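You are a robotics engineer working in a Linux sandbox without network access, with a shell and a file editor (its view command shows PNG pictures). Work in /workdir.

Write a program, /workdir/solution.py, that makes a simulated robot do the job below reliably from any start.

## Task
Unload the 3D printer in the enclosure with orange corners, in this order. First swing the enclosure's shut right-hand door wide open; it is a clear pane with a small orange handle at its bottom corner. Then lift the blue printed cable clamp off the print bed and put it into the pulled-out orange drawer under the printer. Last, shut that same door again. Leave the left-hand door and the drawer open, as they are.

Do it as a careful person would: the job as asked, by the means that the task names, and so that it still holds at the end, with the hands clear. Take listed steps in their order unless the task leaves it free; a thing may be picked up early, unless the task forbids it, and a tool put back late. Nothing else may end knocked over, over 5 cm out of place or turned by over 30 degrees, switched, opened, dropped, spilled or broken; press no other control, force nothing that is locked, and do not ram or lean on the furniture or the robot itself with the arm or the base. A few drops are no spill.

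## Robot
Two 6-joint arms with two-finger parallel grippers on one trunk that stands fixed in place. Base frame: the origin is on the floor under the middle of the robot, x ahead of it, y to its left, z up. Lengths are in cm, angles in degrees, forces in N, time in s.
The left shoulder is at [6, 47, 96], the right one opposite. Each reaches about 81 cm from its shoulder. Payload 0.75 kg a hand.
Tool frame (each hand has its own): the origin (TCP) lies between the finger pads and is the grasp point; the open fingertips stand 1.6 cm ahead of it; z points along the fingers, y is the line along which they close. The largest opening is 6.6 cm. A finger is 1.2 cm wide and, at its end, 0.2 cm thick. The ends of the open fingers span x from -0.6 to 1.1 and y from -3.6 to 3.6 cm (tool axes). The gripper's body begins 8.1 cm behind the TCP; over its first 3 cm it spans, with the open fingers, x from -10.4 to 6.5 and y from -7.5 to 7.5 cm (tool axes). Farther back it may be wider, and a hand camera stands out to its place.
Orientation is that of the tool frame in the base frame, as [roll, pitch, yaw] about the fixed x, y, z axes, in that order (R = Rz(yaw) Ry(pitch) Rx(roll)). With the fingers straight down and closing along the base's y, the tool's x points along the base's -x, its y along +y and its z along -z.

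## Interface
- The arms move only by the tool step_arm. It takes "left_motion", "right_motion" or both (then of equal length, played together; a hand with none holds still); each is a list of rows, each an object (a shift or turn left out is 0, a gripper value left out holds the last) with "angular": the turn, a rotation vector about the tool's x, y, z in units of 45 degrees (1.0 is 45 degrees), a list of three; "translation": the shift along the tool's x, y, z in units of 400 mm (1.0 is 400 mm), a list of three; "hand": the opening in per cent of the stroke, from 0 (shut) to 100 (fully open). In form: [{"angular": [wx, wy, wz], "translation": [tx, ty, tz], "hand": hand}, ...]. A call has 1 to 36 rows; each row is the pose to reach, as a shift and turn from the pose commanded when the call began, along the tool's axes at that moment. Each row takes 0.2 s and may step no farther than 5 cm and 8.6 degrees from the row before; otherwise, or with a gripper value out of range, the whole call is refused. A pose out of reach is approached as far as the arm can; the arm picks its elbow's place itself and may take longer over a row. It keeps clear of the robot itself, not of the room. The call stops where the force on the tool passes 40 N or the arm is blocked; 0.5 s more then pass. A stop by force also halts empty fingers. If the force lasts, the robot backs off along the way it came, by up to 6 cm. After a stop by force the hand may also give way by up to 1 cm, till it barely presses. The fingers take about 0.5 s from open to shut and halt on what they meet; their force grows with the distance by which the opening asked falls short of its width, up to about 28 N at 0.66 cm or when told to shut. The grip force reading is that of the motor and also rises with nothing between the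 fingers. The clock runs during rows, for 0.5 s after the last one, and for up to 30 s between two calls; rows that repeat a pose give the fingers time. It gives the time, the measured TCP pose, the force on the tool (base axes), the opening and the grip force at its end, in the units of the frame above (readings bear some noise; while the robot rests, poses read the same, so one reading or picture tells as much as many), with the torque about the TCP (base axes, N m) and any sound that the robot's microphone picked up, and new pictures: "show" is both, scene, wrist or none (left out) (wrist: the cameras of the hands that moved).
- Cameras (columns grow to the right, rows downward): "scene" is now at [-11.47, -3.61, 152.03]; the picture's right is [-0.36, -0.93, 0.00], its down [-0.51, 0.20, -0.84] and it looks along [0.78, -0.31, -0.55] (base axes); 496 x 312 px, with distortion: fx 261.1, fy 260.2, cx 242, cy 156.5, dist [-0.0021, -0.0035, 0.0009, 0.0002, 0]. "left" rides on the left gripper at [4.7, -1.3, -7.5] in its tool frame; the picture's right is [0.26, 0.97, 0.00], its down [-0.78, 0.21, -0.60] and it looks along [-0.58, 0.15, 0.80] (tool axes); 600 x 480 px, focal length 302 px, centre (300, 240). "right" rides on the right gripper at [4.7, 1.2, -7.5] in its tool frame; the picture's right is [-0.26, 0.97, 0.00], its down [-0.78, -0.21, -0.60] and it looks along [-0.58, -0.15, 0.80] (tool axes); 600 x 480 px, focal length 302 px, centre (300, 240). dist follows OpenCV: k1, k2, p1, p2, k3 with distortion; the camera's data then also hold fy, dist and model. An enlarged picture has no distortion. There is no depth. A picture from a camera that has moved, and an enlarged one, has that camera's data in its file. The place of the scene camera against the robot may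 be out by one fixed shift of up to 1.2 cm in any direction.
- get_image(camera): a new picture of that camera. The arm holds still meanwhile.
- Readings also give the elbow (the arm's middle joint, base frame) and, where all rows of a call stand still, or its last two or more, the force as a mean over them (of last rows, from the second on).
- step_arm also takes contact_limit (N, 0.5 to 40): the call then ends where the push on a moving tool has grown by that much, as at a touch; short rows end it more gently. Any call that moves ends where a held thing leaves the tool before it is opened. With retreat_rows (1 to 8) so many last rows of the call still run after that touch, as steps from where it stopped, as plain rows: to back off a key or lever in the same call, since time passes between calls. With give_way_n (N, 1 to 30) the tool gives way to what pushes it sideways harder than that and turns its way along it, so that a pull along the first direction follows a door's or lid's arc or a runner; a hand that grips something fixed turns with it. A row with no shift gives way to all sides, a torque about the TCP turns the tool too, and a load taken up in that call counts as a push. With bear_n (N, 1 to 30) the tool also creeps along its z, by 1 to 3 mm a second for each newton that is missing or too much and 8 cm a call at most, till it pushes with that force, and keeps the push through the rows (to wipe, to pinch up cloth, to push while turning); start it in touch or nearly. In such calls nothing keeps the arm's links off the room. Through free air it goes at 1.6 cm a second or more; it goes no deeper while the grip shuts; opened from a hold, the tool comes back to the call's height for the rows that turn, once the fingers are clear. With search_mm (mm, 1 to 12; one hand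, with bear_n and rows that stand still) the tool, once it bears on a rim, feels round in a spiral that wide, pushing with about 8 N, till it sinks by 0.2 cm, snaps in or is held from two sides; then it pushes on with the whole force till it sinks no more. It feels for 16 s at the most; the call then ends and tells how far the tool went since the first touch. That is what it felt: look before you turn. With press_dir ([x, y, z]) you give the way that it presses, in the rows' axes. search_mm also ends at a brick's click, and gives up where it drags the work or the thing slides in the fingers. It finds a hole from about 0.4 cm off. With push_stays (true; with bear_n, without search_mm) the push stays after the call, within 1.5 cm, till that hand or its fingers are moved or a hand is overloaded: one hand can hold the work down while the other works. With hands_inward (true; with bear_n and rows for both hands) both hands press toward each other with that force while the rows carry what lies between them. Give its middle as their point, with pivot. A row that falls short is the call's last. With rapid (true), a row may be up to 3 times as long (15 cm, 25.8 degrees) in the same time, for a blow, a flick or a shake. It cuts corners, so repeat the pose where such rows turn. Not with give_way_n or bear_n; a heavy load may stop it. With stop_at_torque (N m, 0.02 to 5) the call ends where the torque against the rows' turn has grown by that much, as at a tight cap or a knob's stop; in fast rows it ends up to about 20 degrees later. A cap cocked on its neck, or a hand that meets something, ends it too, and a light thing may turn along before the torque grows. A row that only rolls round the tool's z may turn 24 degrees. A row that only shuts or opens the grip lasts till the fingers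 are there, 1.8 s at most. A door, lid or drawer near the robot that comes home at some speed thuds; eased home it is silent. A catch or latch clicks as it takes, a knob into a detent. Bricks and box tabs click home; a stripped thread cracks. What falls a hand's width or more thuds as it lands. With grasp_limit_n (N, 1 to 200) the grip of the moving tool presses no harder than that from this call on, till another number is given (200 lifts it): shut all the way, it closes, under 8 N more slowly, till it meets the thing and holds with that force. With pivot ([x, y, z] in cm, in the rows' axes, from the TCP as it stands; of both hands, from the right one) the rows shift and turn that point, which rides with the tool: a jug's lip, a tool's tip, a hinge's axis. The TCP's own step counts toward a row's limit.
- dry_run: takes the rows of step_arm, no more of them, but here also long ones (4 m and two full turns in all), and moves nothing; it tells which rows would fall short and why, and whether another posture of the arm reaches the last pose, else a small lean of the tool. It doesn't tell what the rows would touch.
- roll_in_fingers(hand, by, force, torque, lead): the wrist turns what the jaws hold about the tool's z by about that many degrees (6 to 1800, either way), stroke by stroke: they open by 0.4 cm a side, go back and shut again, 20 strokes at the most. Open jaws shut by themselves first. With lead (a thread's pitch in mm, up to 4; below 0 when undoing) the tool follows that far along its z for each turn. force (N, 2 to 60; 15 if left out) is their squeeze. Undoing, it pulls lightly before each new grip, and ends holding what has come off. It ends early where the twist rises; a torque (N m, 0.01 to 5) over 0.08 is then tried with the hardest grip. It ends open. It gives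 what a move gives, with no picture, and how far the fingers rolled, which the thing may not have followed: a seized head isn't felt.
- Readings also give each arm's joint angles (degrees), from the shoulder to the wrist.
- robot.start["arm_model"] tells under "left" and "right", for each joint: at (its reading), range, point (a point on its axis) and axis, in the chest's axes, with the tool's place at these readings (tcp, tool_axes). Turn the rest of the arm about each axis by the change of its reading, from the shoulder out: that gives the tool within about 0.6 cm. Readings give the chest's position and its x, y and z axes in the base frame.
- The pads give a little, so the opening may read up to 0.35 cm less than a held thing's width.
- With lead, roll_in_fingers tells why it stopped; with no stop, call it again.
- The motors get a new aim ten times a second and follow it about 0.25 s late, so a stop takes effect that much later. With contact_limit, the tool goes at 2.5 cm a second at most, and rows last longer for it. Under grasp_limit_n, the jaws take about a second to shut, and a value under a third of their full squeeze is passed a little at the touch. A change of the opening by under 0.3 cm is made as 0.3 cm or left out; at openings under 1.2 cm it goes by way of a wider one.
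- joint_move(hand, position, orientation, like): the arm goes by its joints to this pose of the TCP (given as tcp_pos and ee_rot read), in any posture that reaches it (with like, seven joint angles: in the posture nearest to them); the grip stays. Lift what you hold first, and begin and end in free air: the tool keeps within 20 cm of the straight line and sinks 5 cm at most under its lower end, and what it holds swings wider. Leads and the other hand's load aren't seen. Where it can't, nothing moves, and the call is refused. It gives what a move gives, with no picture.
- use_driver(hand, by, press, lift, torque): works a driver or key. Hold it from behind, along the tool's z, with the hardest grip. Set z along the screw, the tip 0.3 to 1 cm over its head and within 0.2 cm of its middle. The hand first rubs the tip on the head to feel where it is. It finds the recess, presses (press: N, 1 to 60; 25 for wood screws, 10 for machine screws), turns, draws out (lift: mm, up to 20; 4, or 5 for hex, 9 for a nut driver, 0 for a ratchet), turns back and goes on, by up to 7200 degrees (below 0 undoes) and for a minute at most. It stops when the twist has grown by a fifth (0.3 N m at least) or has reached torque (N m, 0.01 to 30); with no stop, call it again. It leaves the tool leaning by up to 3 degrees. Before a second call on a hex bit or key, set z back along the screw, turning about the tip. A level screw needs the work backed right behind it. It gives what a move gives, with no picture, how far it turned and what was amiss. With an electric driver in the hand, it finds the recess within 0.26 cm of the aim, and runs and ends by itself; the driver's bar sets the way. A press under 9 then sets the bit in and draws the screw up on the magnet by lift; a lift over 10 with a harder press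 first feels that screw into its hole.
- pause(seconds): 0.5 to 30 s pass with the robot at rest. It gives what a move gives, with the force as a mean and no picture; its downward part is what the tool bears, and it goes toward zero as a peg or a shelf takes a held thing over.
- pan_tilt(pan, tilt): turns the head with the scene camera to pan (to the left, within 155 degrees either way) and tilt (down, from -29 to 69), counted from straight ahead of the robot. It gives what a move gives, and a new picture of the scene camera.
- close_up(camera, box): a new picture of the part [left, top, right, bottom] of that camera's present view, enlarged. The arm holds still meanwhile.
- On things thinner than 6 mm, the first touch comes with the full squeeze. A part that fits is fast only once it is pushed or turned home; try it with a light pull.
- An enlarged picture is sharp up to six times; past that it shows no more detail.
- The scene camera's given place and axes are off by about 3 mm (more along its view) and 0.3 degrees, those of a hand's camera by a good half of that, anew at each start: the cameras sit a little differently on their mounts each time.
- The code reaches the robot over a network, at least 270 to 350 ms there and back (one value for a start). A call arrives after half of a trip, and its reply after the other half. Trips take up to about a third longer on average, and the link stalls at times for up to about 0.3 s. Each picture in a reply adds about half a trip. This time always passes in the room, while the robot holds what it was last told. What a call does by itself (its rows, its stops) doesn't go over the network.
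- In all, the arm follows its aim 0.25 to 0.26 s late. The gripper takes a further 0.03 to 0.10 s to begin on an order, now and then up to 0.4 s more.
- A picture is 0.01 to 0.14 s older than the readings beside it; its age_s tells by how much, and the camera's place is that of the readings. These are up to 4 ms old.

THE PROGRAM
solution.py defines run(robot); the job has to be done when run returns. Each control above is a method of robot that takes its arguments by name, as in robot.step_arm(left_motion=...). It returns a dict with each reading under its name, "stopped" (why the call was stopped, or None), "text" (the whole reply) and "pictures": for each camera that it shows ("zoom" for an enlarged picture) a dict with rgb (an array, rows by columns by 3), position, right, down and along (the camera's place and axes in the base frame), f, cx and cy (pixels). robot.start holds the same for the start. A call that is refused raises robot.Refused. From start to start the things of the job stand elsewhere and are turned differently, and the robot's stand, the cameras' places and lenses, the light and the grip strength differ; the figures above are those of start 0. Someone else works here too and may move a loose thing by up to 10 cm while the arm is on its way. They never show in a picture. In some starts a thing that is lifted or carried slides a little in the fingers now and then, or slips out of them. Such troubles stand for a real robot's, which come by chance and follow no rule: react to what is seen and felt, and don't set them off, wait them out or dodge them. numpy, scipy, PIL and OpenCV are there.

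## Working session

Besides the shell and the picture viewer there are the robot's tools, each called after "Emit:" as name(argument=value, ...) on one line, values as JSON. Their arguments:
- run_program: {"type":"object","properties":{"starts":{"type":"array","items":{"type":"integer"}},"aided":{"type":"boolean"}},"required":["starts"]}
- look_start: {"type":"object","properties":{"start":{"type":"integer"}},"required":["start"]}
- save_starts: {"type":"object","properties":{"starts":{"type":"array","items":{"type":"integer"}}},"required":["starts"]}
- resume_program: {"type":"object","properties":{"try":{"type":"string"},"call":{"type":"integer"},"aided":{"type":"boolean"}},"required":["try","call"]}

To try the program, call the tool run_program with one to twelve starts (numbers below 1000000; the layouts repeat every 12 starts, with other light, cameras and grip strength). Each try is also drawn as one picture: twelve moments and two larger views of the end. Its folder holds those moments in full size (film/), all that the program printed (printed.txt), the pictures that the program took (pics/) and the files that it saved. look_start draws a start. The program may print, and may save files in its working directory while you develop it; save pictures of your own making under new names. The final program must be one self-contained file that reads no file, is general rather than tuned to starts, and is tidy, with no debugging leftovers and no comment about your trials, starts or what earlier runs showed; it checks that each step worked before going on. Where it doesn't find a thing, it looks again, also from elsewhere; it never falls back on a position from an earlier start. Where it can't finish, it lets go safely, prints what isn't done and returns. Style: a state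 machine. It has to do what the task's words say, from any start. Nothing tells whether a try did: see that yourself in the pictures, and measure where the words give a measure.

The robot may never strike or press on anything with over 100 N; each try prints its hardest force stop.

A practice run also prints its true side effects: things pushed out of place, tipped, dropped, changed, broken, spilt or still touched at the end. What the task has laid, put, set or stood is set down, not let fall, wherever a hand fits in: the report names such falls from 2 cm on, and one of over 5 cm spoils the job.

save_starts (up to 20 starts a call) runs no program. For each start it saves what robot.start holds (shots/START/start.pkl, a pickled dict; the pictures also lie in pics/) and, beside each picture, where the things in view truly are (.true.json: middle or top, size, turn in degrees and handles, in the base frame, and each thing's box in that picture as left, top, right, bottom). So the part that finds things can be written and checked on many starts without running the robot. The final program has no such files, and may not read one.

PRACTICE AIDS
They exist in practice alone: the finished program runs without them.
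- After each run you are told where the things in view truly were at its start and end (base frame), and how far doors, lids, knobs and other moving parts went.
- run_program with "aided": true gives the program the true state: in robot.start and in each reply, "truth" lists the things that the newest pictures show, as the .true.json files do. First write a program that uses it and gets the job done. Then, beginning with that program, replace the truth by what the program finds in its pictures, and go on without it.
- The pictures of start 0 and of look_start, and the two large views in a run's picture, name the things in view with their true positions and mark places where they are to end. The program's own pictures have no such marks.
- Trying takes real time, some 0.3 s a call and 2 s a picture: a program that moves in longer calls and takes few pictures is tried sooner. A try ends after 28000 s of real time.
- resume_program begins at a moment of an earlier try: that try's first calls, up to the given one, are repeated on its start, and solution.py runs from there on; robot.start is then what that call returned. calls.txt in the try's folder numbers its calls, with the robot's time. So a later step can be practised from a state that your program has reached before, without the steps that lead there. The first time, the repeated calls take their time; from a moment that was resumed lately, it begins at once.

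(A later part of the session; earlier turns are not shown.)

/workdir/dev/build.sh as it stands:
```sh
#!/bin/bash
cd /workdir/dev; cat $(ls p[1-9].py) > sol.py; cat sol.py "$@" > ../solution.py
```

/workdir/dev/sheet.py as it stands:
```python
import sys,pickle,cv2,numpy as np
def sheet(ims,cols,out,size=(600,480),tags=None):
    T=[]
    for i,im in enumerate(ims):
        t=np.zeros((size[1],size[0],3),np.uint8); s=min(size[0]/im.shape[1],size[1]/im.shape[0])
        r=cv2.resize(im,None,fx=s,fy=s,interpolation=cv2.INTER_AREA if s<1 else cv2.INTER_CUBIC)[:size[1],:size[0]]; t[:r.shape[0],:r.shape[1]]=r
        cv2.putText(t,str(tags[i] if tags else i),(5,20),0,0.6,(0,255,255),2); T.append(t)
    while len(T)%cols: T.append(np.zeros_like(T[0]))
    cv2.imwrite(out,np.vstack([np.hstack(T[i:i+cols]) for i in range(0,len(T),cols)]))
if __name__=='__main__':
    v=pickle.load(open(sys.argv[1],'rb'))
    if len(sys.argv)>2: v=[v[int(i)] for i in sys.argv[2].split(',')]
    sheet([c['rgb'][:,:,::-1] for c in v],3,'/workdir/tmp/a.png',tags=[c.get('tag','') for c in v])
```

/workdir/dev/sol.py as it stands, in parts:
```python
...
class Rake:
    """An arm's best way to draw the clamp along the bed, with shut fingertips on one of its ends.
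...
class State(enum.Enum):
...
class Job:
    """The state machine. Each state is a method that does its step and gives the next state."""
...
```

Emit:
run_program(starts=[32,29], aided=true)

```text
start 32: the program ran to its end; ended at 270 s after 91 calls; force stops 0; side effects: none; picture: runs/024_start32/film.png
truly, at the start (base frame, cm): orange enclosure right door middle [44.4, -13.9, 114.6], turned to 0.0 degrees (shut 0.0, open 130.0); blue cable clamp middle [58.7, -0.5, 100.5], turned 58.0 degrees; orange tool drawer middle [40.3, -12.4, 84.0], slid to 13.0 (shut 0.0, open 16.0); orange enclosure left door middle [34.1, 22.4, 114.6], turned to 105.0 degrees (shut 0.0, open 130.0); black enclosure left door middle [39.3, -56.1, 123.0], turned to 99.0 degrees (shut 0.0, open 130.0); orange enclosure power button middle [44.0, 22.7, 97.9], slid to -0.0 (shut 0.0, open 0.3); black enclosure power button middle [48.6, -55.0, 102.6], slid to -0.0 (shut 0.0, open 0.3); hex key middle [36.0, -12.2, 83.3], turned -86.0 degrees; pink nozzle label middle [51.4, -52.4, 136.6], turned -90.0 degrees; stubby screwdriver middle [42.5, -12.2, 84.7], turned -95.0 degrees; orange enclosure printer dial middle [47.7, 3.4, 96.9], turned to -50.0 degrees (shut -50.0, open 50.0); textured steel sheet middle [60.2, -5.1, 99.5], turned -90.0 degrees; orange enclosure print bed middle [61.0, -5.1, 98.9], slid to -15.0 (shut -15.0, open 5.0); filament feed tube middle [70.3, -20.2, 129.8]; orange enclosure print head middle [70.8, -12.8, 125.2], slid to 7.8 (shut -11.0, open 11.0)
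truly, at the end (base frame, cm): orange enclosure right door middle [44.4, -13.9, 114.6], turned to -0.0 degrees (shut 0.0, open 130.0); blue cable clamp middle [38.2, -11.5, 84.0], turned 18.0 degrees; orange tool drawer middle [40.3, -12.4, 84.0], slid to 13.0 (shut 0.0, open 16.0); black enclosure left door middle [39.3, -56.1, 123.0], turned to 99.0 degrees (shut 0.0, open 130.0); orange enclosure left door middle [34.1, 22.4, 114.6], turned to 105.0 degrees (shut 0.0, open 130.0); black enclosure power button middle [48.6, -55.0, 102.6], slid to -0.0 (shut 0.0, open 0.3); orange enclosure power button middle [44.0, 22.7, 97.9], slid to -0.0 (shut 0.0, open 0.3); black enclosure printer dial middle [51.8, -74.8, 101.4], turned to -50.0 degrees (shut -50.0, open 50.0); print spatula middle [52.3, -51.1, 85.2], turned -90.0 degrees
truly, parts that move: orange enclosure right door turns from 0 (shut) to 130 (open) degrees: 0 at the start, 0 to 130 on the way, -0 at the end; orange tool drawer slides from 0 (shut) to 160 (open) mm: 130 at the start, 130 to 130 on the way, 130 at the end; orange enclosure left door turns from 0 (shut) to 130 (open) degrees: 105 at the start, 105 to 105 on the way, 105 at the end; black enclosure left door turns from 0 (shut) to 130 (open) degrees: 99 at the start, 99 to 99 on the way, 99 at the end; orange enclosure power button slides from 0 (shut) to 3 (open) mm: -0 at the start, -0 to -0 on the way, -0 at the end; black enclosure power button slides from 0 (shut) to 3 (open) mm: -0 at the start, -0 to -0 on the way, -0 at the end; orange enclosure printer dial turns from -50 (shut) to 50 (open) degrees: -50 at the start, -50 to -50 on the way, -50 at the end; orange enclosure print bed slides from -150 (shut) to 50 (open) mm: -150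 at the start, -150 to -150 on the way, -150 at the end
270 Done: the clamp is in the drawer and the door is shut.

start 29: the program ran to its end; ended at 244 s after 91 calls; force stops 1, the hardest at 40 N; side effects: none; picture: runs/024_start29/film.png
truly, at the start (base frame, cm): orange enclosure right door middle [49.4, -8.9, 114.6], turned to 0.0 degrees (shut 0.0, open 130.0); blue cable clamp middle [55.9, 6.4, 100.5], turned -127.0 degrees; orange tool drawer middle [45.3, -7.4, 84.0], slid to 13.0 (shut 0.0, open 16.0); orange enclosure left door middle [39.1, 27.4, 114.6], turned to 105.0 degrees (shut 0.0, open 130.0); orange enclosure power button middle [49.0, 27.7, 97.9], slid to -0.0 (shut 0.0, open 0.3); hex key middle [41.0, -7.2, 83.3], turned -86.0 degrees; black enclosure left door middle [44.3, -51.1, 123.0], turned to 99.0 degrees (shut 0.0, open 130.0); stubby screwdriver middle [47.5, -7.2, 84.7], turned -95.0 degrees; orange enclosure printer dial middle [52.7, 8.4, 96.9], turned to -50.0 degrees (shut -50.0, open 50.0); black enclosure power button middle [53.6, -50.0, 102.6], slid to -0.0 (shut 0.0, open 0.3); textured steel sheet middle [65.2, -0.1, 99.5], turned -90.0 degrees; orange enclosure print bed middle [66.0, -0.1, 98.9], slid to -15.0 (shut -15.0, open 5.0); pink nozzle label middle [56.4, -47.4, 136.6], turned -90.0 degrees
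truly, at the end (base frame, cm): orange enclosure right door middle [49.4, -8.9, 114.6], turned to -0.0 degrees (shut 0.0, open 130.0); blue cable clamp middle [43.2, -7.6, 84.0], turned -162.0 degrees; orange tool drawer middle [45.2, -7.4, 84.0], slid to 13.14 (shut 0.0, open 16.0); black enclosure left door middle [44.3, -51.1, 123.0], turned to 99.0 degrees (shut 0.0, open 130.0); orange enclosure left door middle [39.1, 27.4, 114.6], turned to 105.0 degrees (shut 0.0, open 130.0); black enclosure power button middle [53.6, -50.0, 102.6], slid to -0.0 (shut 0.0, open 0.3); orange enclosure power button middle [49.0, 27.7, 97.9], slid to -0.0 (shut 0.0, open 0.3); black enclosure printer dial middle [56.9, -69.8, 101.4], turned to -50.0 degrees (shut -50.0, open 50.0)
truly, parts that move: orange enclosure right door turns from 0 (shut) to 130 (open) degrees: 0 at the start, 0 to 128.5 on the way, -0 at the end; orange tool drawer slides from 0 (shut) to 160 (open) mm: 130 at the start, 130 to 131.4 on the way, 131.4 at the end; orange enclosure left door turns from 0 (shut) to 130 (open) degrees: 105 at the start, 105 to 105 on the way, 105 at the end; orange enclosure power button slides from 0 (shut) to 3 (open) mm: -0 at the start, -0 to -0 on the way, -0 at the end; black enclosure left door turns from 0 (shut) to 130 (open) degrees: 99 at the start, 99 to 99 on the way, 99 at the end; orange enclosure printer dial turns from -50 (shut) to 50 (open) degrees: -50 at the start, -50 to -50 on the way, -50 at the end; black enclosure power button slides from 0 (shut) to 3 (open) mm: -0 at the start, -0 to -0 on the way, -0 at the end; orange enclosure print bed slides from -150 (shut) to 50 (open) mm: -150 at the start, -150 to -150 on the way, -150 at the end
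243 Done: the clamp is in the drawer and the door is shut.
```

```bash
cd /workdir; grep -n "==" runs/024_start32/log.txt; sed -n '/FIND_CLAMP/,/SWING_BACK/p' runs/024_start32/log.txt | cut -c1-220
```

```text
1:    0 == SURVEY 
14:   10 == PULL_DOOR  TRUE clamp [14.3 24.1  7.5] yaw 148 tilt 0 door 0.0
46:   66 == WIDEN_DOOR  TRUE clamp [14.3 24.1  7.5] yaw 148 tilt 0 door 59.9
61:  119 == FIND_CLAMP  TRUE clamp [14.3 24.1  7.5] yaw 148 tilt 0 door 129.8
66:  119 == PICK_CLAMP  TRUE clamp [14.3 24.1  7.5] yaw 148 tilt 0 door 129.8
89:  160 == STOW_CLAMP  TRUE clamp [12.5 24.7 12.2] yaw 193 tilt 0 door 129.8
99:  178 == FIND_CLAMP  TRUE clamp [-6.2 13.1 -9. ] yaw 108 tilt 0 door 129.8
105:  190 == SWING_BACK  TRUE clamp [-6.2 13.1 -9. ] yaw 108 tilt 0 door 129.8
120:  226 == PRESS_HOME  TRUE clamp [-6.2 13.1 -9. ] yaw 108 tilt 0 door 58.1
  119 == FIND_CLAMP  TRUE clamp [14.3 24.1  7.5] yaw 148 tilt 0 door 129.8
  119   sightings 14 [array([13.97, 24.28,  6.5 ])]
  119   fit 15 [ 0.31 -0.16  0.    0.    0.   -3.85] 75 0.61
  119   clamp [ 13.97  24.28   6.5  150.  ] -> [ 14.28  24.12   6.5  146.15] overlap 0.84 -> 0.91  TRUE clamp [14.3 24.1  7.5] yaw 148 tilt 0 door 129.8
  119   setting 16 -12.87
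  119 == PICK_CLAMP  TRUE clamp [14.3 24.1  7.5] yaw 148 tilt 0 door 129.8
  119   grasp left score -inf gap -inf skew -48 dip 20
  119   grasp right score -0.2 gap 2.0 skew 48 dip 40
  119   place [ -6.37  12.    -9.9  -72.  ] score 3.2 gap 1.3 dip 56 tilt 16 cpu 2.9
  119   grip 6.6 -> 6.61 
  119   route 16 len 202 gap 1.4 cpu 4.0
  145   r p=[10.46 24.42 13.19] miss=[ 0.14  0.15 -0.04] e=33 up=1 trim=[-0.05  0.02 -0.04] F=[ -7. -11.  -1.] w=6.61 
  145   fit 17 [0. 0. 0. 0. 0. 0.] 0 0.0
  145   fit 18 [0. 0. 0. 0. 0. 0.] 0 0.0
  145   fit 19 [ 0.15  0.17  0.14 -0.   -0.    0.33] 64 0.75
  145   clamp [ 14.28  24.12   6.5  146.15] -> [ 14.43  24.28   6.64 146.48] overlap 0.75 -> 0.86  TRUE clamp [14.3 24.1  7.5] yaw 148 tilt 0 door 129.8
  147   r p=[11.49 24.62 10.29] miss=[ 0.   -0.05 -0.54] e=33 up=1 trim=[0.   0.   0.51] F=[ -9. -10.   0.] w=6.61 
  149   r p=[11.43 24.84 11.99] miss=[-0.06  0.16  1.16] e=30 up=0 trim=[ 0.01 -0.21  0.15] F=[-1.  0. -8.] w=6.61 
  151   r p=[11.52 24.59 10.23] miss=[ 0.03 -0.08 -0.6 ] e=34 up=0 trim=[-0.02 -0.13  0.75] F=[22. 29.  5.] w=6.61 
  152   r p=[11.55 24.42 11.67] miss=[ 0.06 -0.26  0.83] e=31 up=0 trim=[-0.    0.05 -0.08] F=[-4. -3. -7.] w=6.61 
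  152   fit 20 [0. 0. 0. 0. 0. 0.] 0 0.0
  152   fit 21 [0. 0. 0. 0. 0. 0.] 0 0.0
  152   fit 22 [-0.01  0.01  0.02 -0.    0.    0.11] 58 0.62
  152   clamp [ 14.43  24.28   6.64 146.48] -> [ 14.42  24.29   6.66 146.59] overlap 0.86 -> 0.85  TRUE clamp [14.3 24.1  7.5] yaw 148 tilt 0 door 129.8
  155   r p=[12.26 25.13  8.65] miss=[-0.05  0.24 -0.12] e=32 up=1 trim=[-0.    0.05 -0.08] F=[1. 2. 6.] w=6.61 T
  156   grip 0 -> 2.26 
  159   r p=[10.37 24.65 12.56] miss=[-0.09  0.24 -0.82] e=31 up=0 trim=[ 0.14 -0.13  0.17] F=[ 3.  3. -8.] w=2.26 
  160   r p=[10.54 24.53 13.31] miss=[ 0.08  0.12 -0.07] e=30 up=0 trim=[ 0.06 -0.25  0.24] F=[22. 30.  7.] w=2.26 
  160 == STOW_CLAMP  TRUE clamp [12.5 24.7 12.2] yaw 193 tilt 0 door 129.8
  160   route 11 len 80 gap 3.3 cpu 0.3
  167   r p=[-7.05 13.73  0.78] miss=[-0.09 -0.1   0.31] e=53 up=0 trim=[ 0.08 -0.11 -0.1 ] F=[11. 19. -3.] w=2.26 
  167   fit 23 [-0.37  0.07  0.19  0.39  0.26  0.05] 68 0.86
  167   calib site [ 44.93 -24.52  92.58  -0.11] off [-0.29  0.19  0.02  0.53 -1.05 -1.01] mount [-0.04 -0.05  0.09  0.06  0.13  0.1 ] chi 12.5
  169   r p=[-6.97 13.96  0.41] miss=[-0.    0.12 -0.06] e=52 up=1 trim=[ 0.05 -0.28 -0.01] F=[-12. -22.  -2.] w=2.26 
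  172   r p=[-7.04 13.81 -5.13] miss=[-0.07 -0.02 -0.1 ] e=58 up=1 trim=[ 0.1  -0.24  0.09] F=[2. 2. 5.] w=2.26 
  174   r p=[-6.89 14.27 -6.93] miss=[ 0.21 -0.01  0.62] e=57 up=1 trim=[ 0.1  -0.24  0.09] F=[ -9. -15.   9.] w=2.26 T
  176   grip 3.3 -> 3.25 
  178   r p=[-6.96 14.13 -0.67] miss=[ 0.15 -0.15  0.38] e=54 up=0 trim=[-0.03 -0.06 -0.03] F=[ 0.  1. -8.] w=3.25 
  178 == FIND_CLAMP  TRUE clamp [-6.2 13.1 -9. ] yaw 108 tilt 0 door 129.8
  178   route 11 len 167 gap 2.2 cpu 1.6
  190   r p=[-24.32 -22.35  19.29] miss=[-0.09  0.17 -0.14] e=115 up=0 trim=[ 0.06 -0.14  0.11] F=[8. 1. 7.] w=3.25 
  190   sightings 24 [array([-6.24, 13.  , -9.9 ])]
  190   fit 25 [-0.13  0.1  -0.   -0.   -0.   -2.59] 56 0.5
  190   clamp [ -6.24  13.    -9.9  110.  ] -> [ -6.37  13.09  -9.9  107.41] overlap 0.75 -> 0.75  TRUE clamp [-6.2 13.1 -9. ] yaw 108 tilt 0 door 129.8
  190 == SWING_BACK  TRUE clamp [-6.2 13.1 -9. ] yaw 108 tilt 0 door 129.8
```

View /workdir/runs/024_start32/film.png

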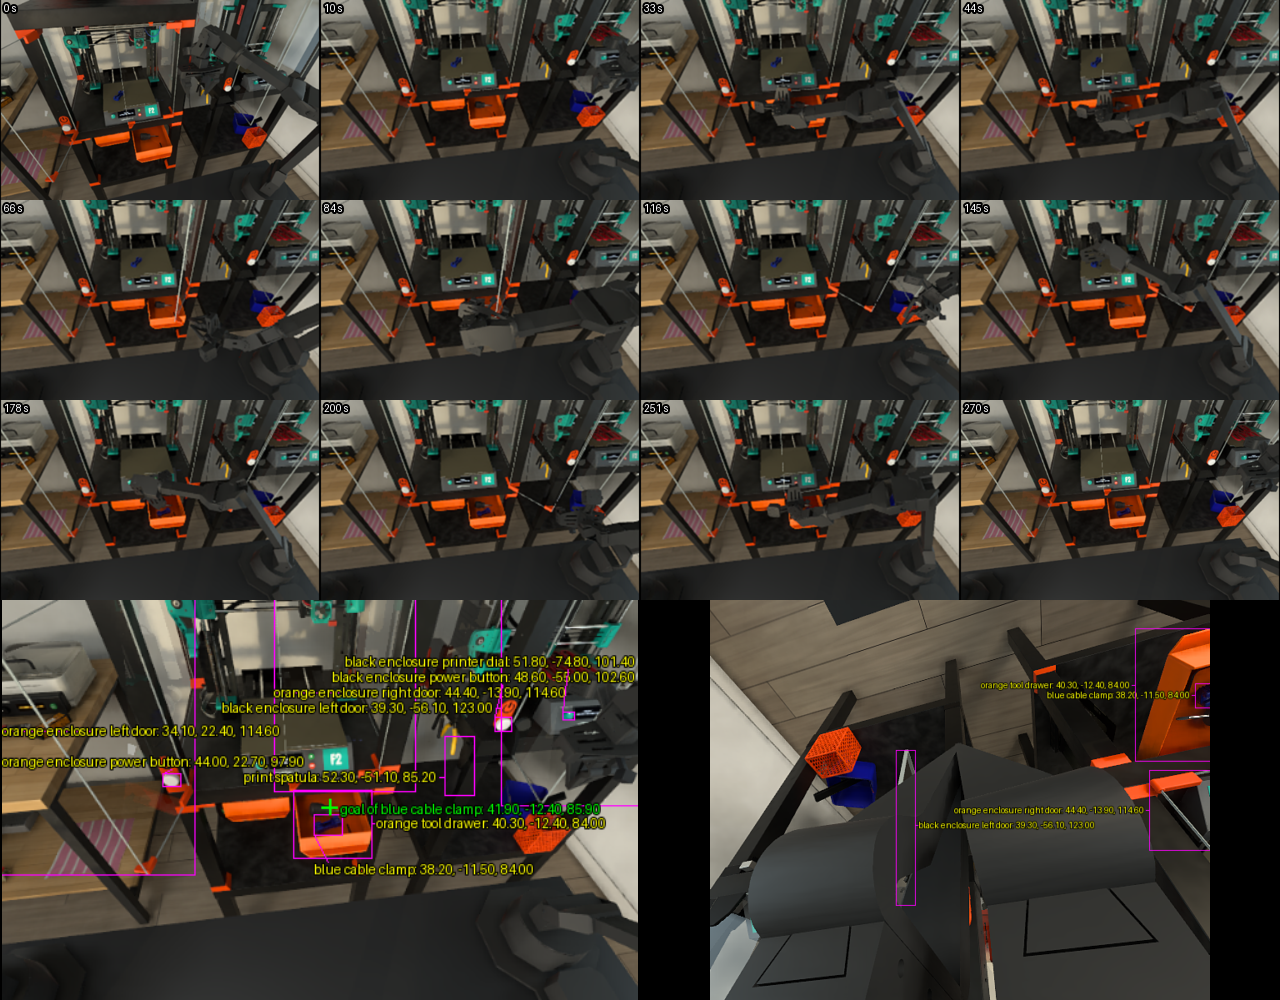

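```bash
cd /workdir/dev; cat > force.py <<'EOF'

_pick = Job.pick_clamp
def pick(self):
    if not self.visits[State.RAKE_CLAMP]: return State.RAKE_CLAMP
    return _pick(self)
Job.pick_clamp = pick
_r0 = Rake.__init__
Job.swing_back = lambda self: State.DONE
EOF
./build.sh dbg.py force.py; cat t17.py; sed -n '/FIND_CLAMP/,$p' ../runs/023_start32/log.txt | cut -c1-200 | head -40; sed -n '1,200p' ../runs/023_start32/calls.txt | tail -40 | cut -c1-150
```

```text
from t2 import *
import pickle
from multiprocessing import Pool
R=[x[:2] for x in pickle.load(open('../tmp/t15_old.pkl','rb')) if x[3] is not None]+[(8,vec(20.1,27.3,6.5,143))]
def one(x):
    n,c=x; o=[]
    for h in 'LR':
        m=ready(h,STANDS[ST[n]]); m.room.clamp_balls=clamp_balls(c); r=Rake(m,c)
        d=(r.goal-c[:3])/np.linalg.norm(r.goal-c[:3]); after=vec(*(r.goal-2.4*d),np.degrees(np.arctan2(d[1],d[0]))); m.room.clamp_balls=clamp_balls(after)
        o.append((r.score,h,np.round(r.info,1).tolist(),after.round(),round(Grasp(m,after).score,1)))
    return n,c[[0,1,3]].round(),max(o,key=lambda a:a[0])
if __name__=='__main__':
    for n,c,o in Pool(2).map(one,R): print(n,c,'%.1f'%o[0],*o[1:])
  119 == FIND_CLAMP  TRUE clamp [14.3 24.1  7.5] yaw 148 tilt 0 door 130.0
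  119   sightings 14 [array([13.91, 24.22,  6.5 ])]
  119   fit 15 [ 0.31 -0.15  0.    0.    0.   -3.6 ] 78 0.62
  119   clamp [ 13.91  24.22   6.5  150.  ] -> [ 14.21  24.07   6.5  146.4 ] overlap 0.84 -> 0.91  TRUE clamp [14.3 24.1  7.5] yaw 148 tilt 0 door 130.0
  119   setting 16 -12.92
  119 == PICK_CLAMP  TRUE clamp [14.3 24.1  7.5] yaw 148 tilt 0 door 130.0
  119   grasp left score -inf gap -inf skew -56 dip 16 [-2.2   0.    0.25] 0.0
  119   grasp right score 5.9 gap 2.6 skew 52 dip 40 [-2.9  0.   0.8] 0.0
  119   place [ -6.42  12.75  -9.9  -72.  ] score 3.5 gap 1.5 dip 56 tilt 16 cpu 3.5
  119   grip 6.6 -> 6.61 
  119   route 14 len 222 gap 2.4 cpu 2.8
  140   r p=[ 9.99 24.58 13.99] miss=[0.23 0.16 0.21] e=37 up=1 trim=[-0.02 -0.13 -0.31] F=[4. 5. 6.] w=6.61 
  140   fit 17 [0. 0. 0. 0. 0. 0.] 0 0.0
  140   fit 18 [0. 0. 0. 0. 0. 0.] 0 0.0
  140   fit 19 [0. 0. 0. 0. 0. 0.] 0 0.0
  140   clamp [ 14.21  24.07   6.5  146.4 ] -> [ 14.21  24.07   6.5  146.4 ] overlap 0.00 -> 0.00  TRUE clamp [20.1 27.3  7.5] yaw 143 tilt 0 door 130.0
  140 PRINT Setback in PICK_CLAMP: the clamp is no longer where it was
  140 == RECOVER  TRUE clamp [20.1 27.3  7.5] yaw 143 tilt 0 door 130.0
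  140   grip 6.6 -> 6.61 
  140   setting 20 129.21
  140   fit 21 [ 0.01  0.01 -0.01 -0.    0.   -0.18] 31 0.62
  140   door 129.0  TRUE clamp [20.1 27.3  7.5] yaw 143 tilt 0 door 130.0
  140   route 12 len 209 gap 1.4 cpu 4.5
  160   r p=[-24.26 -22.47  19.08] miss=[-0.15 -0.08 -0.1 ] e=116 up=1 trim=[ 0.13 -0.06 -0.2 ] F=[ -7.   3. -12.] w=6.61 
  160   setting 22 129.21
  160   fit 23 [ 0.01  0.01 -0.01 -0.    0.   -0.18] 30 0.6
  160   door 129.0  TRUE clamp [20.1 27.3  7.5] yaw 143 tilt 0 door 130.0
  160 == FIND_CLAMP  TRUE clamp [20.1 27.3  7.5] yaw 143 tilt 0 door 130.0
  160   sightings 24 [array([19.63, 27.42,  6.5 ])]
  160   fit 25 [ 0.32 -0.14 -0.    0.    0.    1.37] 71 0.54
  160   clamp [ 19.63  27.42   6.5  140.  ] -> [ 19.95  27.28   6.5  141.37] overlap 0.84 -> 0.90  TRUE clamp [20.1 27.3  7.5] yaw 143 tilt 0 door 130.0
  160   setting 26 -12.92
  160 == PICK_CLAMP  TRUE clamp [20.1 27.3  7.5] yaw 143 tilt 0 door 130.0
  160   grasp left score -inf gap -inf skew -56 dip 16 [-2.2   0.    0.25] 0.0
  160   grasp right score -inf gap -inf skew -56 dip 16 [-2.2   0.    0.25] 0.0
  160 PRINT Setback in PICK_CLAMP: neither hand can get at the clamp
  160 == RECOVER  TRUE clamp [20.1 27.3  7.5] yaw 143 tilt 0 door 130.0
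  160   grip 6.6 -> 6.61 
  160   setting 27 129.2
  160   fit 28 [ 0.01  0.01 -0.01 -0.    0.   -0.18] 29 0.58
39 116.8 s step_arm
40 119.1 s step_arm
41 119.5 s close_up
42 120.6 s close_up
43 121.1 s close_up
44 121.7 s close_up
45 136.8 s step_arm
46 140.1 s step_arm
47 140.4 s get_image
48 141.2 s close_up
49 154.5 s step_arm
50 159.8 s step_arm
51 160.3 s close_up
52 161.4 s close_up
53 161.9 s close_up
54 162.5 s close_up
55 163.4 s close_up
56 164.6 s close_up
57 165.2 s close_up
58 165.8 s close_up
59 166.8 s close_up
60 168.0 s close_up
61 168.5 s close_up
62 169.1 s close_up
63 170.0 s close_up
64 171.1 s close_up
65 171.7 s close_up
66 172.3 s close_up
67 173.3 s close_up
68 174.4 s close_up
69 175.0 s close_up
70 175.6 s close_up
71 176.6 s close_up
72 177.8 s close_up
73 178.4 s close_up
74 178.9 s close_up
75 179.9 s close_up
76 181.0 s close_up
77 181.6 s close_up
78 182.2 s close_up
```

Emit:
run_program(starts=[44,36,38], aided=true)

```text
start 44: the program ran to its end; ended at 234 s after 78 calls; force stops 0; side effects: none; picture: runs/025_start44/film.png
truly, at the start (base frame, cm): orange enclosure right door middle [44.4, -13.9, 114.6], turned to 0.0 degrees (shut 0.0, open 130.0); blue cable clamp middle [58.7, -0.5, 100.5], turned 58.0 degrees; orange tool drawer middle [40.3, -12.4, 84.0], slid to 13.0 (shut 0.0, open 16.0); orange enclosure left door middle [34.1, 22.4, 114.6], turned to 105.0 degrees (shut 0.0, open 130.0); black enclosure left door middle [39.3, -56.1, 123.0], turned to 99.0 degrees (shut 0.0, open 130.0); orange enclosure power button middle [44.0, 22.7, 97.9], slid to -0.0 (shut 0.0, open 0.3); black enclosure power button middle [48.6, -55.0, 102.6], slid to -0.0 (shut 0.0, open 0.3); hex key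 middle [36.0, -12.2, 83.3], turned -86.0 degrees; pink nozzle label middle [51.4, -52.4, 136.6], turned -90.0 degrees; stubby screwdriver middle [42.5, -12.2, 84.7], turned -95.0 degrees; orange enclosure printer dial middle [47.7, 3.4, 96.9], turned to -50.0 degrees (shut -50.0, open 50.0); textured steel sheet middle [60.2, -5.1, 99.5], turned -90.0 degrees; orange enclosure print bed middle [61.0, -5.1, 98.9], slid to -15.0 (shut -15.0, open 5.0); filament feed tube middle [70.3, -20.2, 129.8]; orange enclosure print head middle [70.8, -12.8, 125.2], slid to 7.8 (shut -11.0, open 11.0)
truly, at the end (base frame, cm): orange enclosure right door middle [36.2, -31.4, 114.6], turned to 129.5 degrees (shut 0.0, open 130.0); blue cable clamp middle [37.9, -12.0, 84.0], turned 13.0 degrees; orange tool drawer middle [40.3, -12.4, 84.0], slid to 13.05 (shut 0.0, open 16.0); black enclosure left door middle [39.3, -56.1, 123.0], turned to 99.0 degrees (shut 0.0, open 130.0); orange enclosure left door middle [34.1, 22.4, 114.6], turned to 105.0 degrees (shut 0.0, open 130.0); black enclosure power button middle [48.6, -55.0, 102.6], slid to -0.0 (shut 0.0, open 0.3); orange enclosure power button middle [44.0, 22.7, 97.9], slid to -0.0 (shut 0.0, open 0.3); black enclosure printer dial middle [51.8, -74.8, 101.4], turned to -50.0 degrees (shut -50.0, open 50.0); print spatula middle [52.3, -51.1, 85.2], turned -90.0 degrees
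truly, parts that move: orange enclosure right door turns from 0 (shut) to 130 (open) degrees: 0 at the start, 0 to 129.5 on the way, 129.5 at the end; orange tool drawer slides from 0 (shut) to 160 (open) mm: 130 at the start, 130 to 130.5 on the way, 130.5 at the end; orange enclosure left door turns from 0 (shut) to 130 (open) degrees: 105 at the start, 105 to 105 on the way, 105 at the end; black enclosure left door turns from 0 (shut) to 130 (open) degrees: 99 at the start, 99 to 99 on the way, 99 at the end; orange enclosure power button slides from 0 (shut) to 3 (open) mm: -0 at the start, -0 to -0 on the way, -0 at the end; black enclosure power button slides from 0 (shut) to 3 (open) mm: -0 at the start, -0 to -0 on the way, -0 at the end; orange enclosure printer dial turns from -50 (shut) to 50 (open) degrees: -50 at the start, -50 to -50 on the way, -50 at the end; orange enclosure print bed slides from -150 (shut) to 50 (open) mm: -150 at the start, -150 to -150 on the way, -150 at the end

start 36: the program ran to its end; ended at 194 s after 78 calls; force stops 0; side effects: none; picture: runs/025_start36/film.png
truly, at the start (base frame, cm): orange enclosure right door middle [54.4, -8.9, 114.6], turned to 0.0 degrees (shut 0.0, open 130.0); blue cable clamp middle [63.0, 4.1, 100.5], turned -105.0 degrees; orange tool drawer middle [50.3, -7.4, 84.0], slid to 13.0 (shut 0.0, open 16.0); orange enclosure left door middle [44.1, 27.4, 114.6], turned to 105.0 degrees (shut 0.0, open 130.0); orange enclosure power button middle [54.0, 27.7, 97.9], slid to -0.0 (shut 0.0, open 0.3); black enclosure left door middle [49.3, -51.1, 123.0], turned to 99.0 degrees (shut 0.0, open 130.0); hex key middle [46.0, -7.2, 83.3], turned -86.0 degrees;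 stubby screwdriver middle [52.5, -7.2, 84.7], turned -95.0 degrees
truly, at the end (base frame, cm): orange enclosure right door middle [46.0, -26.2, 114.6], turned to 128.2 degrees (shut 0.0, open 130.0); blue cable clamp middle [50.9, -10.5, 84.3], turned -165.0 degrees; orange tool drawer middle [50.2, -7.4, 84.0], slid to 13.12 (shut 0.0, open 16.0); black enclosure left door middle [49.3, -51.1, 123.0], turned to 99.0 degrees (shut 0.0, open 130.0); orange enclosure left door middle [44.1, 27.4, 114.6], turned to 105.0 degrees (shut 0.0, open 130.0); black enclosure power button middle [58.6, -50.0, 102.6], slid to -0.0 (shut 0.0, open 0.3); orange enclosure power button middle [54.0, 27.7, 97.9], slid to -0.0 (shut 0.0, open 0.3)
truly, parts that move: orange enclosure right door turns from 0 (shut) to 130 (open) degrees: 0 at the start, 0 to 128.2 on the way, 128.2 at the end; orange tool drawer slides from 0 (shut) to 160 (open) mm: 130 at the start, 130 to 131.2 on the way, 131.2 at the end; orange enclosure left door turns from 0 (shut) to 130 (open) degrees: 105 at the start, 105 to 105 on the way, 105 at the end; orange enclosure power button slides from 0 (shut) to 3 (open) mm: -0 at the start, -0 to -0 on the way, -0 at the end; black enclosure left door turns from 0 (shut) to 130 (open) degrees: 99 at the start, 99 to 99 on the way, 99 at the end; orange enclosure printer stop key slides from 0 (shut) to 2 (open) mm: -0 at the start, -0 to -0 on the way, -0 at the end; orange enclosure printer start key slides from 0 (shut) to 2 (open) mm: -0 at the start, -0 to -0 on the way, -0 at the end; orange enclosure printer dial turns from -50 (shut) to 50 (open) degrees: -50 at the start, -50 to -50 on the way, -50 at the end

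start 38: the program ran to its end; ended at 205 s after 78 calls; force stops 0; side effects: none; picture: runs/025_start38/film.png
truly, at the start (base frame, cm): orange enclosure right door middle [49.4, -8.9, 114.6], turned to 0.0 degrees (shut 0.0, open 130.0); blue cable clamp middle [58.0, 8.4, 100.5], turned -108.0 degrees; orange tool drawer middle [45.3, -7.4, 84.0], slid to 13.0 (shut 0.0, open 16.0); orange enclosure left door middle [39.1, 27.4, 114.6], turned to 105.0 degrees (shut 0.0, open 130.0); orange enclosure power button middle [49.0, 27.7, 97.9], slid to -0.0 (shut 0.0, open 0.3); orange enclosure printer stop key middle [52.1, -3.8, 95.8], slid to -0.0 (shut 0.0, open 0.2); orange enclosure printer start key middle [53.6, -3.8, 97.4], slid to -0.0 (shut 0.0, open 0.2); hex key middle [41.0, -7.2, 83.3], turned -86.0 degrees; stubby screwdriver middle [47.5, -7.2, 84.7], turned -95.0 degrees; orange enclosure printer dial middle [52.7, 8.4, 96.9], turned to -50.0 degrees (shut -50.0, open 50.0); black enclosure left door middle [44.3, -51.1, 123.0], turned to 99.0 degrees (shut 0.0, open 130.0)
truly, at the end (base frame, cm): orange enclosure right door middle [40.9, -26.1, 114.6], turned to 127.1 degrees (shut 0.0, open 130.0); blue cable clamp middle [43.4, -7.2, 84.0], turned -163.0 degrees; orange tool drawer middle [45.3, -7.4, 84.0], slid to 13.0 (shut 0.0, open 16.0); black enclosure left door middle [44.3, -51.1, 123.0], turned to 99.0 degrees (shut 0.0, open 130.0); orange enclosure left door middle [39.1, 27.4, 114.6], turned to 105.0 degrees (shut 0.0, open 130.0); black enclosure power button middle [53.6, -50.0, 102.6], slid to -0.0 (shut 0.0, open 0.3); orange enclosure power button middle [49.0, 27.7, 97.9], slid to -0.0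 (shut 0.0, open 0.3); black enclosure printer dial middle [56.9, -69.8, 101.4], turned to -50.0 degrees (shut -50.0, open 50.0)
truly, parts that move: orange enclosure right door turns from 0 (shut) to 130 (open) degrees: 0 at the start, 0 to 127.1 on the way, 127.1 at the end; orange tool drawer slides from 0 (shut) to 160 (open) mm: 130 at the start, 130 to 130 on the way, 130 at the end; orange enclosure left door turns from 0 (shut) to 130 (open) degrees: 105 at the start, 105 to 105 on the way, 105 at the end; orange enclosure power button slides from 0 (shut) to 3 (open) mm: -0 at the start, -0 to -0 on the way, -0 at the end; orange enclosure printer stop key slides from 0 (shut) to 2 (open) mm: -0 at the start, -0 to -0 on the way, -0 at the end; orange enclosure printer start key slides from 0 (shut) to 2 (open) mm: -0 at the start, -0 to -0 on the way, -0 at the end; orange enclosure printer dial turns from -50 (shut) to 50 (open) degrees: -50 at the start, -50 to -50 on the way, -50 at the end; black enclosure left door turns from 0 (shut) to 130 (open) degrees: 99 at the start, 99 to 99 on the way, 99 at the end
```

```bash
cd /workdir; for s in 44 36 38; do echo "--- $s"; sed -n '/RAKE_CLAMP/,/STOW_CLAMP/p' runs/025_start$s/log.txt | cut -c1-200; done
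```

```text
--- 44
  116 == RAKE_CLAMP  TRUE clamp [14.3 24.1  7.5] yaw 148 tilt 0 door 129.5
  116   rake left score -inf end -2.4 [ 7.87 29.    6.5 ] [ 0.34 -0.93 -0.17]
  116   rake right score 2.5 end 2.4 [ 7.85 18.48  6.5 ] [ 0.63  0.44 -0.64]
  121   grip 0 -> 0.0 
  121   route 16 len 180 gap 1.4 cpu 3.3
  136   r p=[12.09 25.26 12.05] miss=[ 0.29  0.1  -0.23] e=38 up=1 trim=[-0.22 -0.18  0.15] F=[-18. -21.  -6.] w=0.0 
  136   fit 17 [0. 0. 0. 0. 0. 0.] 0 0.0
  136   fit 18 [0. 0. 0. 0. 0. 0.] 0 0.0
  136   fit 19 [-0.05  0.12  0.27 -0.   -0.    0.55] 61 0.57
  136   clamp [ 14.21  24.12   6.5  145.91] -> [ 14.16  24.23   6.77 146.46] overlap 0.76 -> 0.90  TRUE clamp [14.3 24.1  7.5] yaw 148 tilt 0 door 129.5
  138   r p=[11.63 25.14 11.33] miss=[-0.11 -0.12  0.09] e=43 up=0 trim=[-0.11 -0.06  0.14] F=[25. 25.  6.] w=0.0 
  141   r p=[11.66 25.27 10.19] miss=[-0.08  0.    2.14] e=49 up=0 trim=[-0.11 -0.06  0.14] F=[16. 19.  8.] w=0.0 T
  152   r p=[ 7.34 18.47 10.15] miss=[-0.09  0.28  2.38] e=81 up=0 trim=[-0.11 -0.06  0.14] F=[13. 14.  8.] w=0.0 T
  155   r p=[ 7.27 18.26 12.99] miss=[-0.16  0.07  0.22] e=75 up=0 trim=[ 0.04 -0.14 -0.04] F=[-0.  2. -8.] w=0.0 
  155 == FIND_CLAMP  TRUE clamp [ 9.9 17.5  7.5] yaw 149 tilt 0 door 129.5
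  155   route 18 len 190 gap 2.2 cpu 2.7
  169   r p=[-23.88 -22.82  18.94] miss=[ 0.01 -0.2  -0.18] e=115 up=0 trim=[0.04 0.05 0.15] F=[8. 2. 6.] w=0.0 
  169   sightings 20 [array([ 9.5, 17.7,  6.5])]
  169   fit 21 [ 0.34 -0.22  0.   -0.   -0.   -1.34] 68 0.59
  169   clamp [  9.5  17.7   6.5 150. ] -> [  9.84  17.49   6.5  148.66] overlap 0.85 -> 0.91  TRUE clamp [ 9.9 17.5  7.5] yaw 149 tilt 0 door 129.5
  169   setting 22 -12.85
  169 == PICK_CLAMP  TRUE clamp [ 9.9 17.5  7.5] yaw 149 tilt 0 door 129.5
  169   grasp left score -inf gap -inf skew -48 dip 20
  169   grasp right score 1.0 gap 2.1 skew 16 dip 44
  169   place [ -6.35  12.    -9.9  -72.  ] score 3.4 gap 1.3 dip 56 tilt 12 cpu 2.4
  176   grip 6.1 -> 6.11 
  176   route 15 len 210 gap 1.4 cpu 3.3
  192   r p=[ 5.87 19.35 13.54] miss=[0.05 0.34 0.14] e=25 up=1 trim=[-0.   -0.29  0.01] F=[-13. -21.  -7.] w=6.11 
  192   fit 23 [-0.16  0.05  0.07 -0.31 -0.05 -0.2 ] 42 1.0
  192   calib site [ 44.5  -24.32  92.89  -0.15] off [ 0.07 -0.16  0.05  0.76 -1.09 -1.38] mount [ 0.05  0.05 -0.1   0.01  0.03  0.  ] chi 7.6
  192   fit 24 [-0.07  0.04  0.18 -0.    0.    1.41] 56 0.71
  192   clamp [  9.84  17.49   6.5  148.66] -> [  9.77  17.53   6.69 150.07] overlap 0.79 -> 0.82  TRUE clamp [ 9.9 17.5  7.5] yaw 149 tilt 0 door 129.5
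  196   r p=[ 6.85 18.51 11.15] miss=[ 0.17 -0.21  0.17] e=38 up=0 trim=[-0.09 -0.14 -0.08] F=[19. 30.  5.] w=6.11 
  197   r p=[ 6.74 18.7  10.84] miss=[ 0.06 -0.02 -0.13] e=39 up=0 trim=[-0.09 -0.19  0.06] F=[19. 30.  6.] w=6.11 
  197   fit 25 [-0.09  0.06  0.07 -0.29 -0.56 -0.12] 50 1.0
  197   calib site [ 44.5  -24.29  92.92  -0.16] off [ 0.06 -0.15 -0.08  0.86 -0.99 -1.51] mount [ 0.07 -0.01 -0.07  0.07  0.09  0.04] chi 9.7
  197   fit 26 [ 0.04 -0.01 -0.08 -0.    0.   -0.26] 48 0.66
  197   clamp [  9.77  17.53   6.69 150.07] -> [  9.81  17.52   6.61 149.81] overlap 0.81 -> 0.83  TRUE clamp [ 9.9 17.5  7.5] yaw 149 tilt 0 door 129.5
  199   r p=[ 7.45 18.56  8.67] miss=[-0.06  0.02 -0.09] e=42 up=1 trim=[-0.09 -0.19  0.06] F=[0. 2. 6.] w=6.11 T
  201   grip 0 -> 2.42 
  204   r p=[ 5.62 19.   13.17] miss=[-0.15  0.03 -0.32] e=32 up=1 trim=[ 0.06 -0.22  0.38] F=[-14. -23.  -8.] w=2.42 
  204 == STOW_CLAMP  TRUE clamp [ 8.  18.1 12.2] yaw 159 tilt 0 door 129.5
--- 36
   98 == RAKE_CLAMP  TRUE clamp [ 8.6 23.7  7.5] yaw -15 tilt 0 door 128.2
   98   rake left score 2.3 end 2.4 [ 7.   28.85  6.5 ] [ 0.84 -0.07 -0.53]
   98   rake right score 2.1 end 2.4 [ 7.   18.02  6.5 ] [ 0.64  0.64 -0.44]
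   98   route 11 len 150 gap 3.3 cpu 0.2
  112   l p=[-7.9  20.09  8.71] miss=[ 0.1   0.09 -1.29] e=61 up=1 trim=[-0.04 -0.11  1.18] F=[-7. 12. -1.] w=6.6 
  112   fit 18 [ 0.15  0.01  0.16  0.31 -0.36 -0.26] 10 0.09
  112   fit 19 [ 1.24  1.14 -0.55  3.22 -1.4  -0.18] 123 0.81
  112   calib site [ 54.19 -19.32  92.37  -0.06] off [-0.56 -0.41 -0.3  -2.22 -0.92 -1.34] mount [-0.07  0.03 -0.18  0.    0.01  0.01] chi 13.8
  115   grip 0 -> 0.0 
  115   route 10 len 21 gap 2.1 cpu 0.1
  117   l p=[ 5.46 24.41 12.73] miss=[-0.05 -0.07  0.55] e=43 up=1 trim=[ 0.01 -0.05  0.63] F=[-20.  20.  -5.] w=0.0 
  117   fit 20 [0. 0. 0. 0. 0. 0.] 0 0.0
  117   fit 21 [0. 0. 0. 0. 0. 0.] 0 0.0
  117   fit 22 [ 0.34 -0.24  0.41  0.    0.    0.28] 42 0.48
  117   clamp [  8.58  23.73   6.5  163.63] -> [  8.92  23.49   6.92 163.91] overlap 0.55 -> 0.76  TRUE clamp [ 8.6 23.7  7.5] yaw -15 tilt 0 door 128.2
  120   l p=[ 5.87 24.08 11.26] miss=[ 0.03 -0.14 -0.03] e=43 up=1 trim=[-0.03  0.08  0.66] F=[ 4. -5.  7.] w=0.0 
  123   l p=[ 5.96 24.27 10.35] miss=[0.12 0.04 2.25] e=48 up=0 trim=[-0.03  0.08  0.66] F=[ 18. -21.   8.] w=0.0 T
  128   l p=[ 6.3  28.92  8.75] miss=[ 0.07 -0.    1.07] e=64 up=0 trim=[-0.03  0.08  0.66] F=[ 19. -20.   2.] w=0.0 T
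  131   l p=[ 6.27 28.96 13.11] miss=[0.05 0.04 0.43] e=57 up=0 trim=[-0.07  0.03  0.23] F=[ -2.   3. -10.] w=0.0 
  131 == FIND_CLAMP  TRUE clamp [ 9.  24.9  7.8] yaw -13 tilt 87 door 128.2
  131   route 9 len 165 gap 1.9 cpu 0.4
  141   l p=[-33.76  66.29  20.04] miss=[-0.16  0.    0.39] e=114 up=0 trim=[ 0.08  0.03 -0.16] F=[ 9. -1.  9.] w=0.0 
  141   sightings 23 [array([ 9.35, 24.97,  6.5 ])]
  141   fit 24 [-0.13  0.01 -0.    0.    0.    1.6 ] 28 0.22
  141   clamp [  9.35  24.97   6.5  170.  ] -> [  9.22  24.99   6.5  171.6 ] overlap 0.70 -> 0.70  TRUE clamp [ 9.  24.9  7.8] yaw -13 tilt 87 door 128.2
  141   setting 25 -6.66
  141 == PICK_CLAMP  TRUE clamp [ 9.  24.9  7.8] yaw -13 tilt 87 door 128.2
  141   grasp left score 1.4 gap 1.9 skew 0 dip 40
  141   grasp right score -0.4 gap 2.2 skew 32 dip 20
  141   place [ -3.16   9.    -9.9  -56.  ] score -0.6 gap 0.4 dip 48 tilt 8 cpu 0.0
  145   grip 5.0 -> 4.96 
  145   route 9 len 157 gap 2.6 cpu 0.3
  154   l p=[ 4.92 25.56 12.85] miss=[ 0.18 -0.09 -0.38] e=42 up=1 trim=[-0.1   0.12  0.23] F=[-6.  5.  2.] w=4.96 
  154   fit 26 [0. 0. 0. 0. 0. 0.] 0 0.0
  154   fit 27 [0. 0. 0. 0. 0. 0.] 0 0.0
  154   fit 28 [ 0.39 -0.56  0.58  0.    0.   -0.33] 22 0.32
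  154   clamp [  9.22  24.99   6.5  171.6 ] -> [  9.61  24.43   7.08 171.27] overlap 0.42 -> 0.59  TRUE clamp [ 9.  24.9  7.8] yaw -13 tilt 87 door 128.2
  156   l p=[ 6.11 24.85 10.78] miss=[-0.06 -0.1  -0.49] e=37 up=1 trim=[-0.04  0.22  0.71] F=[-25.  22.  -6.] w=4.96 
  158   l p=[ 6.12 24.96 11.29] miss=[-0.05  0.    0.02] e=36 up=0 trim=[0.   0.21 0.71] F=[-1.  1. -8.] w=4.96 
  158   fit 29 [0. 0. 0. 0. 0. 0.] 0 0.0
  158   fit 30 [0. 0. 0. 0. 0. 0.] 0 0.0
  158   fit 31 [ 0.09 -0.08  0.08  0.   -0.    0.3 ] 23 0.33
  158   clamp [  9.61  24.43   7.08 171.27] -> [  9.7   24.35   7.15 171.58] overlap 0.56 -> 0.58  TRUE clamp [ 9.  24.9  7.8] yaw -13 tilt 87 door 128.2
  160   l p=[ 7.13 24.95  8.97] miss=[ 0.02  0.22 -0.31] e=35 up=1 trim=[0.   0.21 0.71] F=[-23.  21.  -2.] w=4.96 T
  162   grip 0 -> 1.79 
  165   l p=[ 5.19 25.16 14.47] miss=[-0.02  0.15  0.59] e=33 up=0 trim=[-0.02  0.1   0.54] F=[ 13. -12.  -0.] w=1.79 
  165 == STOW_CLAMP  TRUE clamp [ 7.3 25.3 13.5] yaw -51 tilt 89 door 128.2
--- 38
  104 == RAKE_CLAMP  TRUE clamp [ 8.6 28.   7.5] yaw -18 tilt 0 door 127.1
  104   rake left score 2.3 end 2.4 [ 7.  29.   6.5] [ 0.81  0.3  -0.5 ]
  104   rake right score 2.2 end 2.4 [ 7.  21.8  6.5] [ 0.64  0.64 -0.44]
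  104   route 11 len 154 gap 3.3 cpu 0.4
  120   l p=[-7.97 19.87  9.43] miss=[ 0.03 -0.13 -0.57] e=65 up=1 trim=[-0.01  0.08  0.51] F=[-9. 18. -4.] w=6.6 
  120   fit 17 [ 0.02  0.02 -0.    0.06 -0.02  0.03] 13 0.1
  120   fit 18 [ 1.08  1.37 -0.04  7.45 -3.89 -1.28] 131 0.72
  120   calib site [ 49.54 -20.23  92.86  -0.36] off [-0.03 -0.46 -0.29 -4.79 -2.84 -3.77] mount [ 0.    0.04 -0.06  0.02 -0.   -0.03] chi 15.9
  123   grip 0 -> 0.0 
  123   route 8 len 30 gap 2.1 cpu 0.1
  126   l p=[ 5.72 28.52 12.23] miss=[0.14 0.04 0.08] e=39 up=1 trim=[-0.13  0.03  0.44] F=[-18.  24.  -7.] w=0.0 
  126   fit 19 [0. 0. 0. 0. 0. 0.] 0 0.0
  126   fit 20 [0. 0. 0. 0. 0. 0.] 0 0.0
  126   fit 21 [ 0.2  -0.53  0.38 -0.   -0.    0.09] 78 0.77
  126   clamp [  8.63  27.99   6.5  161.11] -> [  8.84  27.45   6.89 161.21] overlap 0.66 -> 0.94  TRUE clamp [ 8.6 28.   7.5] yaw -18 tilt 0 door 127.1
  128   l p=[ 5.74 27.83 11.09] miss=[-0.04 -0.11 -0.15] e=38 up=1 trim=[-0.08  0.14  0.57] F=[-18.  23.  -5.] w=0.0 
  131   l p=[ 5.74 27.99 10.2 ] miss=[-0.04  0.05  2.16] e=44 up=0 trim=[-0.08  0.14  0.57] F=[ 15. -24.   8.] w=0.0 T
  133   l p=[ 6.13 28.41 10.12] miss=[-0.08 -0.3   2.47] e=47 up=1 trim=[-0.08  0.14  0.57] F=[  7. -17.  20.] w=0.0 T MOVED orange enclosure print bed -15.0 -> -14.92
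  136   l p=[ 6.2  28.71 12.59] miss=[-0.01 -0.   -0.06] e=37 up=1 trim=[-0.06  0.14  0.63] F=[-19.  24.  -7.] w=0.0 
  136 == FIND_CLAMP  TRUE clamp [ 9.  28.3  7.5] yaw -21 tilt 0 door 127.1
  136   route 8 len 176 gap 2.0 cpu 0.4
  146   l p=[-29.37  67.14  19.86] miss=[-0.06  0.1   0.7 ] e=114 up=0 trim=[ 0.    0.05 -0.05] F=[ 6. -1.  8.] w=0.0 
  146   sightings 22 [array([ 8.72, 28.4 ,  6.5 ])]
  146   fit 23 [ 0.26 -0.1   0.    0.    0.   -1.64] 82 0.67
  146   clamp [  8.72  28.4    6.5  160.  ] -> [  8.98  28.3    6.5  158.36] overlap 0.86 -> 0.94  TRUE clamp [ 9.  28.3  7.5] yaw -21 tilt 0 door 127.1
  146   setting 24 -12.44
  146 == PICK_CLAMP  TRUE clamp [ 9.  28.3  7.5] yaw -21 tilt 0 door 127.1
  146   grasp left score 0.2 gap 1.8 skew 28 dip 26
  146   grasp right score -0.5 gap 2.2 skew 48 dip 20
  146   place [ -5.94  12.    -9.9  -72.  ] score 2.5 gap 1.1 dip 52 tilt 26 cpu 0.7
  151   grip 6.6 -> 6.6 
  151   route 13 len 156 gap 2.9 cpu 0.2
  162   l p=[ 4.23 28.31 11.97] miss=[ 0.08 -0.17 -0.56] e=66 up=1 trim=[-0.08  0.23  0.5 ] F=[-1.  0.  4.] w=6.6 
  162   fit 25 [0. 0. 0. 0. 0. 0.] 0 0.0
  162   fit 26 [0. 0. 0. 0. 0. 0.] 0 0.0
  162   fit 27 [ 0.33 -0.23  0.35 -0.    0.   -0.31] 64 0.83
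  162   clamp [  8.98  28.3    6.5  158.36] -> [  9.31  28.07   6.85 158.06] overlap 0.65 -> 0.90  TRUE clamp [ 9.  28.3  7.5] yaw -21 tilt 0 door 127.1
  164   l p=[ 5.84 28.52 10.9 ] miss=[0.12 0.12 0.27] e=65 up=1 trim=[-0.19  0.11  0.23] F=[-7.  6.  2.] w=6.6 
  165   l p=[ 5.82 28.64 10.36] miss=[ 0.1   0.24 -0.27] e=66 up=1 trim=[-0.19 -0.01  0.54] F=[ 2. -3.  5.] w=6.6 
  167   l p=[ 5.59 28.06 10.49] miss=[-0.13 -0.34 -0.14] e=65 up=1 trim=[-0.05  0.31  0.6 ] F=[-12.  18.  -2.] w=6.6 
  168   l p=[ 5.63 28.68 10.82] miss=[-0.09  0.28  0.19] e=65 up=0 trim=[-0.02  0.02  0.53] F=[ 11. -15.  -1.] w=6.6 
  168   fit 28 [0. 0. 0. 0. 0. 0.] 0 0.0
  168   fit 29 [0. 0. 0. 0. 0. 0.] 0 0.0
  168   fit 30 [-0.02 -0.05 -0.02 -0.   -0.    0.05] 68 0.79
  168   clamp [  9.31  28.07   6.85 158.06] -> [  9.29  28.02   6.83 158.11] overlap 0.89 -> 0.91  TRUE clamp [ 9.  28.3  7.5] yaw -21 tilt 0 door 127.1
  171   l p=[ 6.82 28.37  8.78] miss=[ 0.11 -0.08  0.02] e=64 up=1 trim=[-0.02  0.02  0.53] F=[-13.  14.   0.] w=6.6 T
  173   grip 0 -> 2.41 
  175   l p=[ 4.39 28.23 12.89] miss=[-0.08  0.01  0.02] e=64 up=0 trim=[0.05 0.01 0.52] F=[ 12. -13.  -1.] w=2.41 
  175 == STOW_CLAMP  TRUE clamp [ 7.  28.8 11.6] yaw 3 tilt 1 door 127.1
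```

```bash
cd /workdir/dev; grep -n "setting" ../runs/025_start36/log.txt | cut -c1-100; python show.py 25:36 3,17,25,23
```

```text
3:    2   setting 1 103.49
9:   11   setting 3 104.46
10:   11   setting 4 -6.66
11:   11   setting 5 0.43
41:   62   setting 11 59.79
56:   98   setting 13 127.47
63:   98   setting 17 -6.66
90:  141   setting 25 -6.66
```

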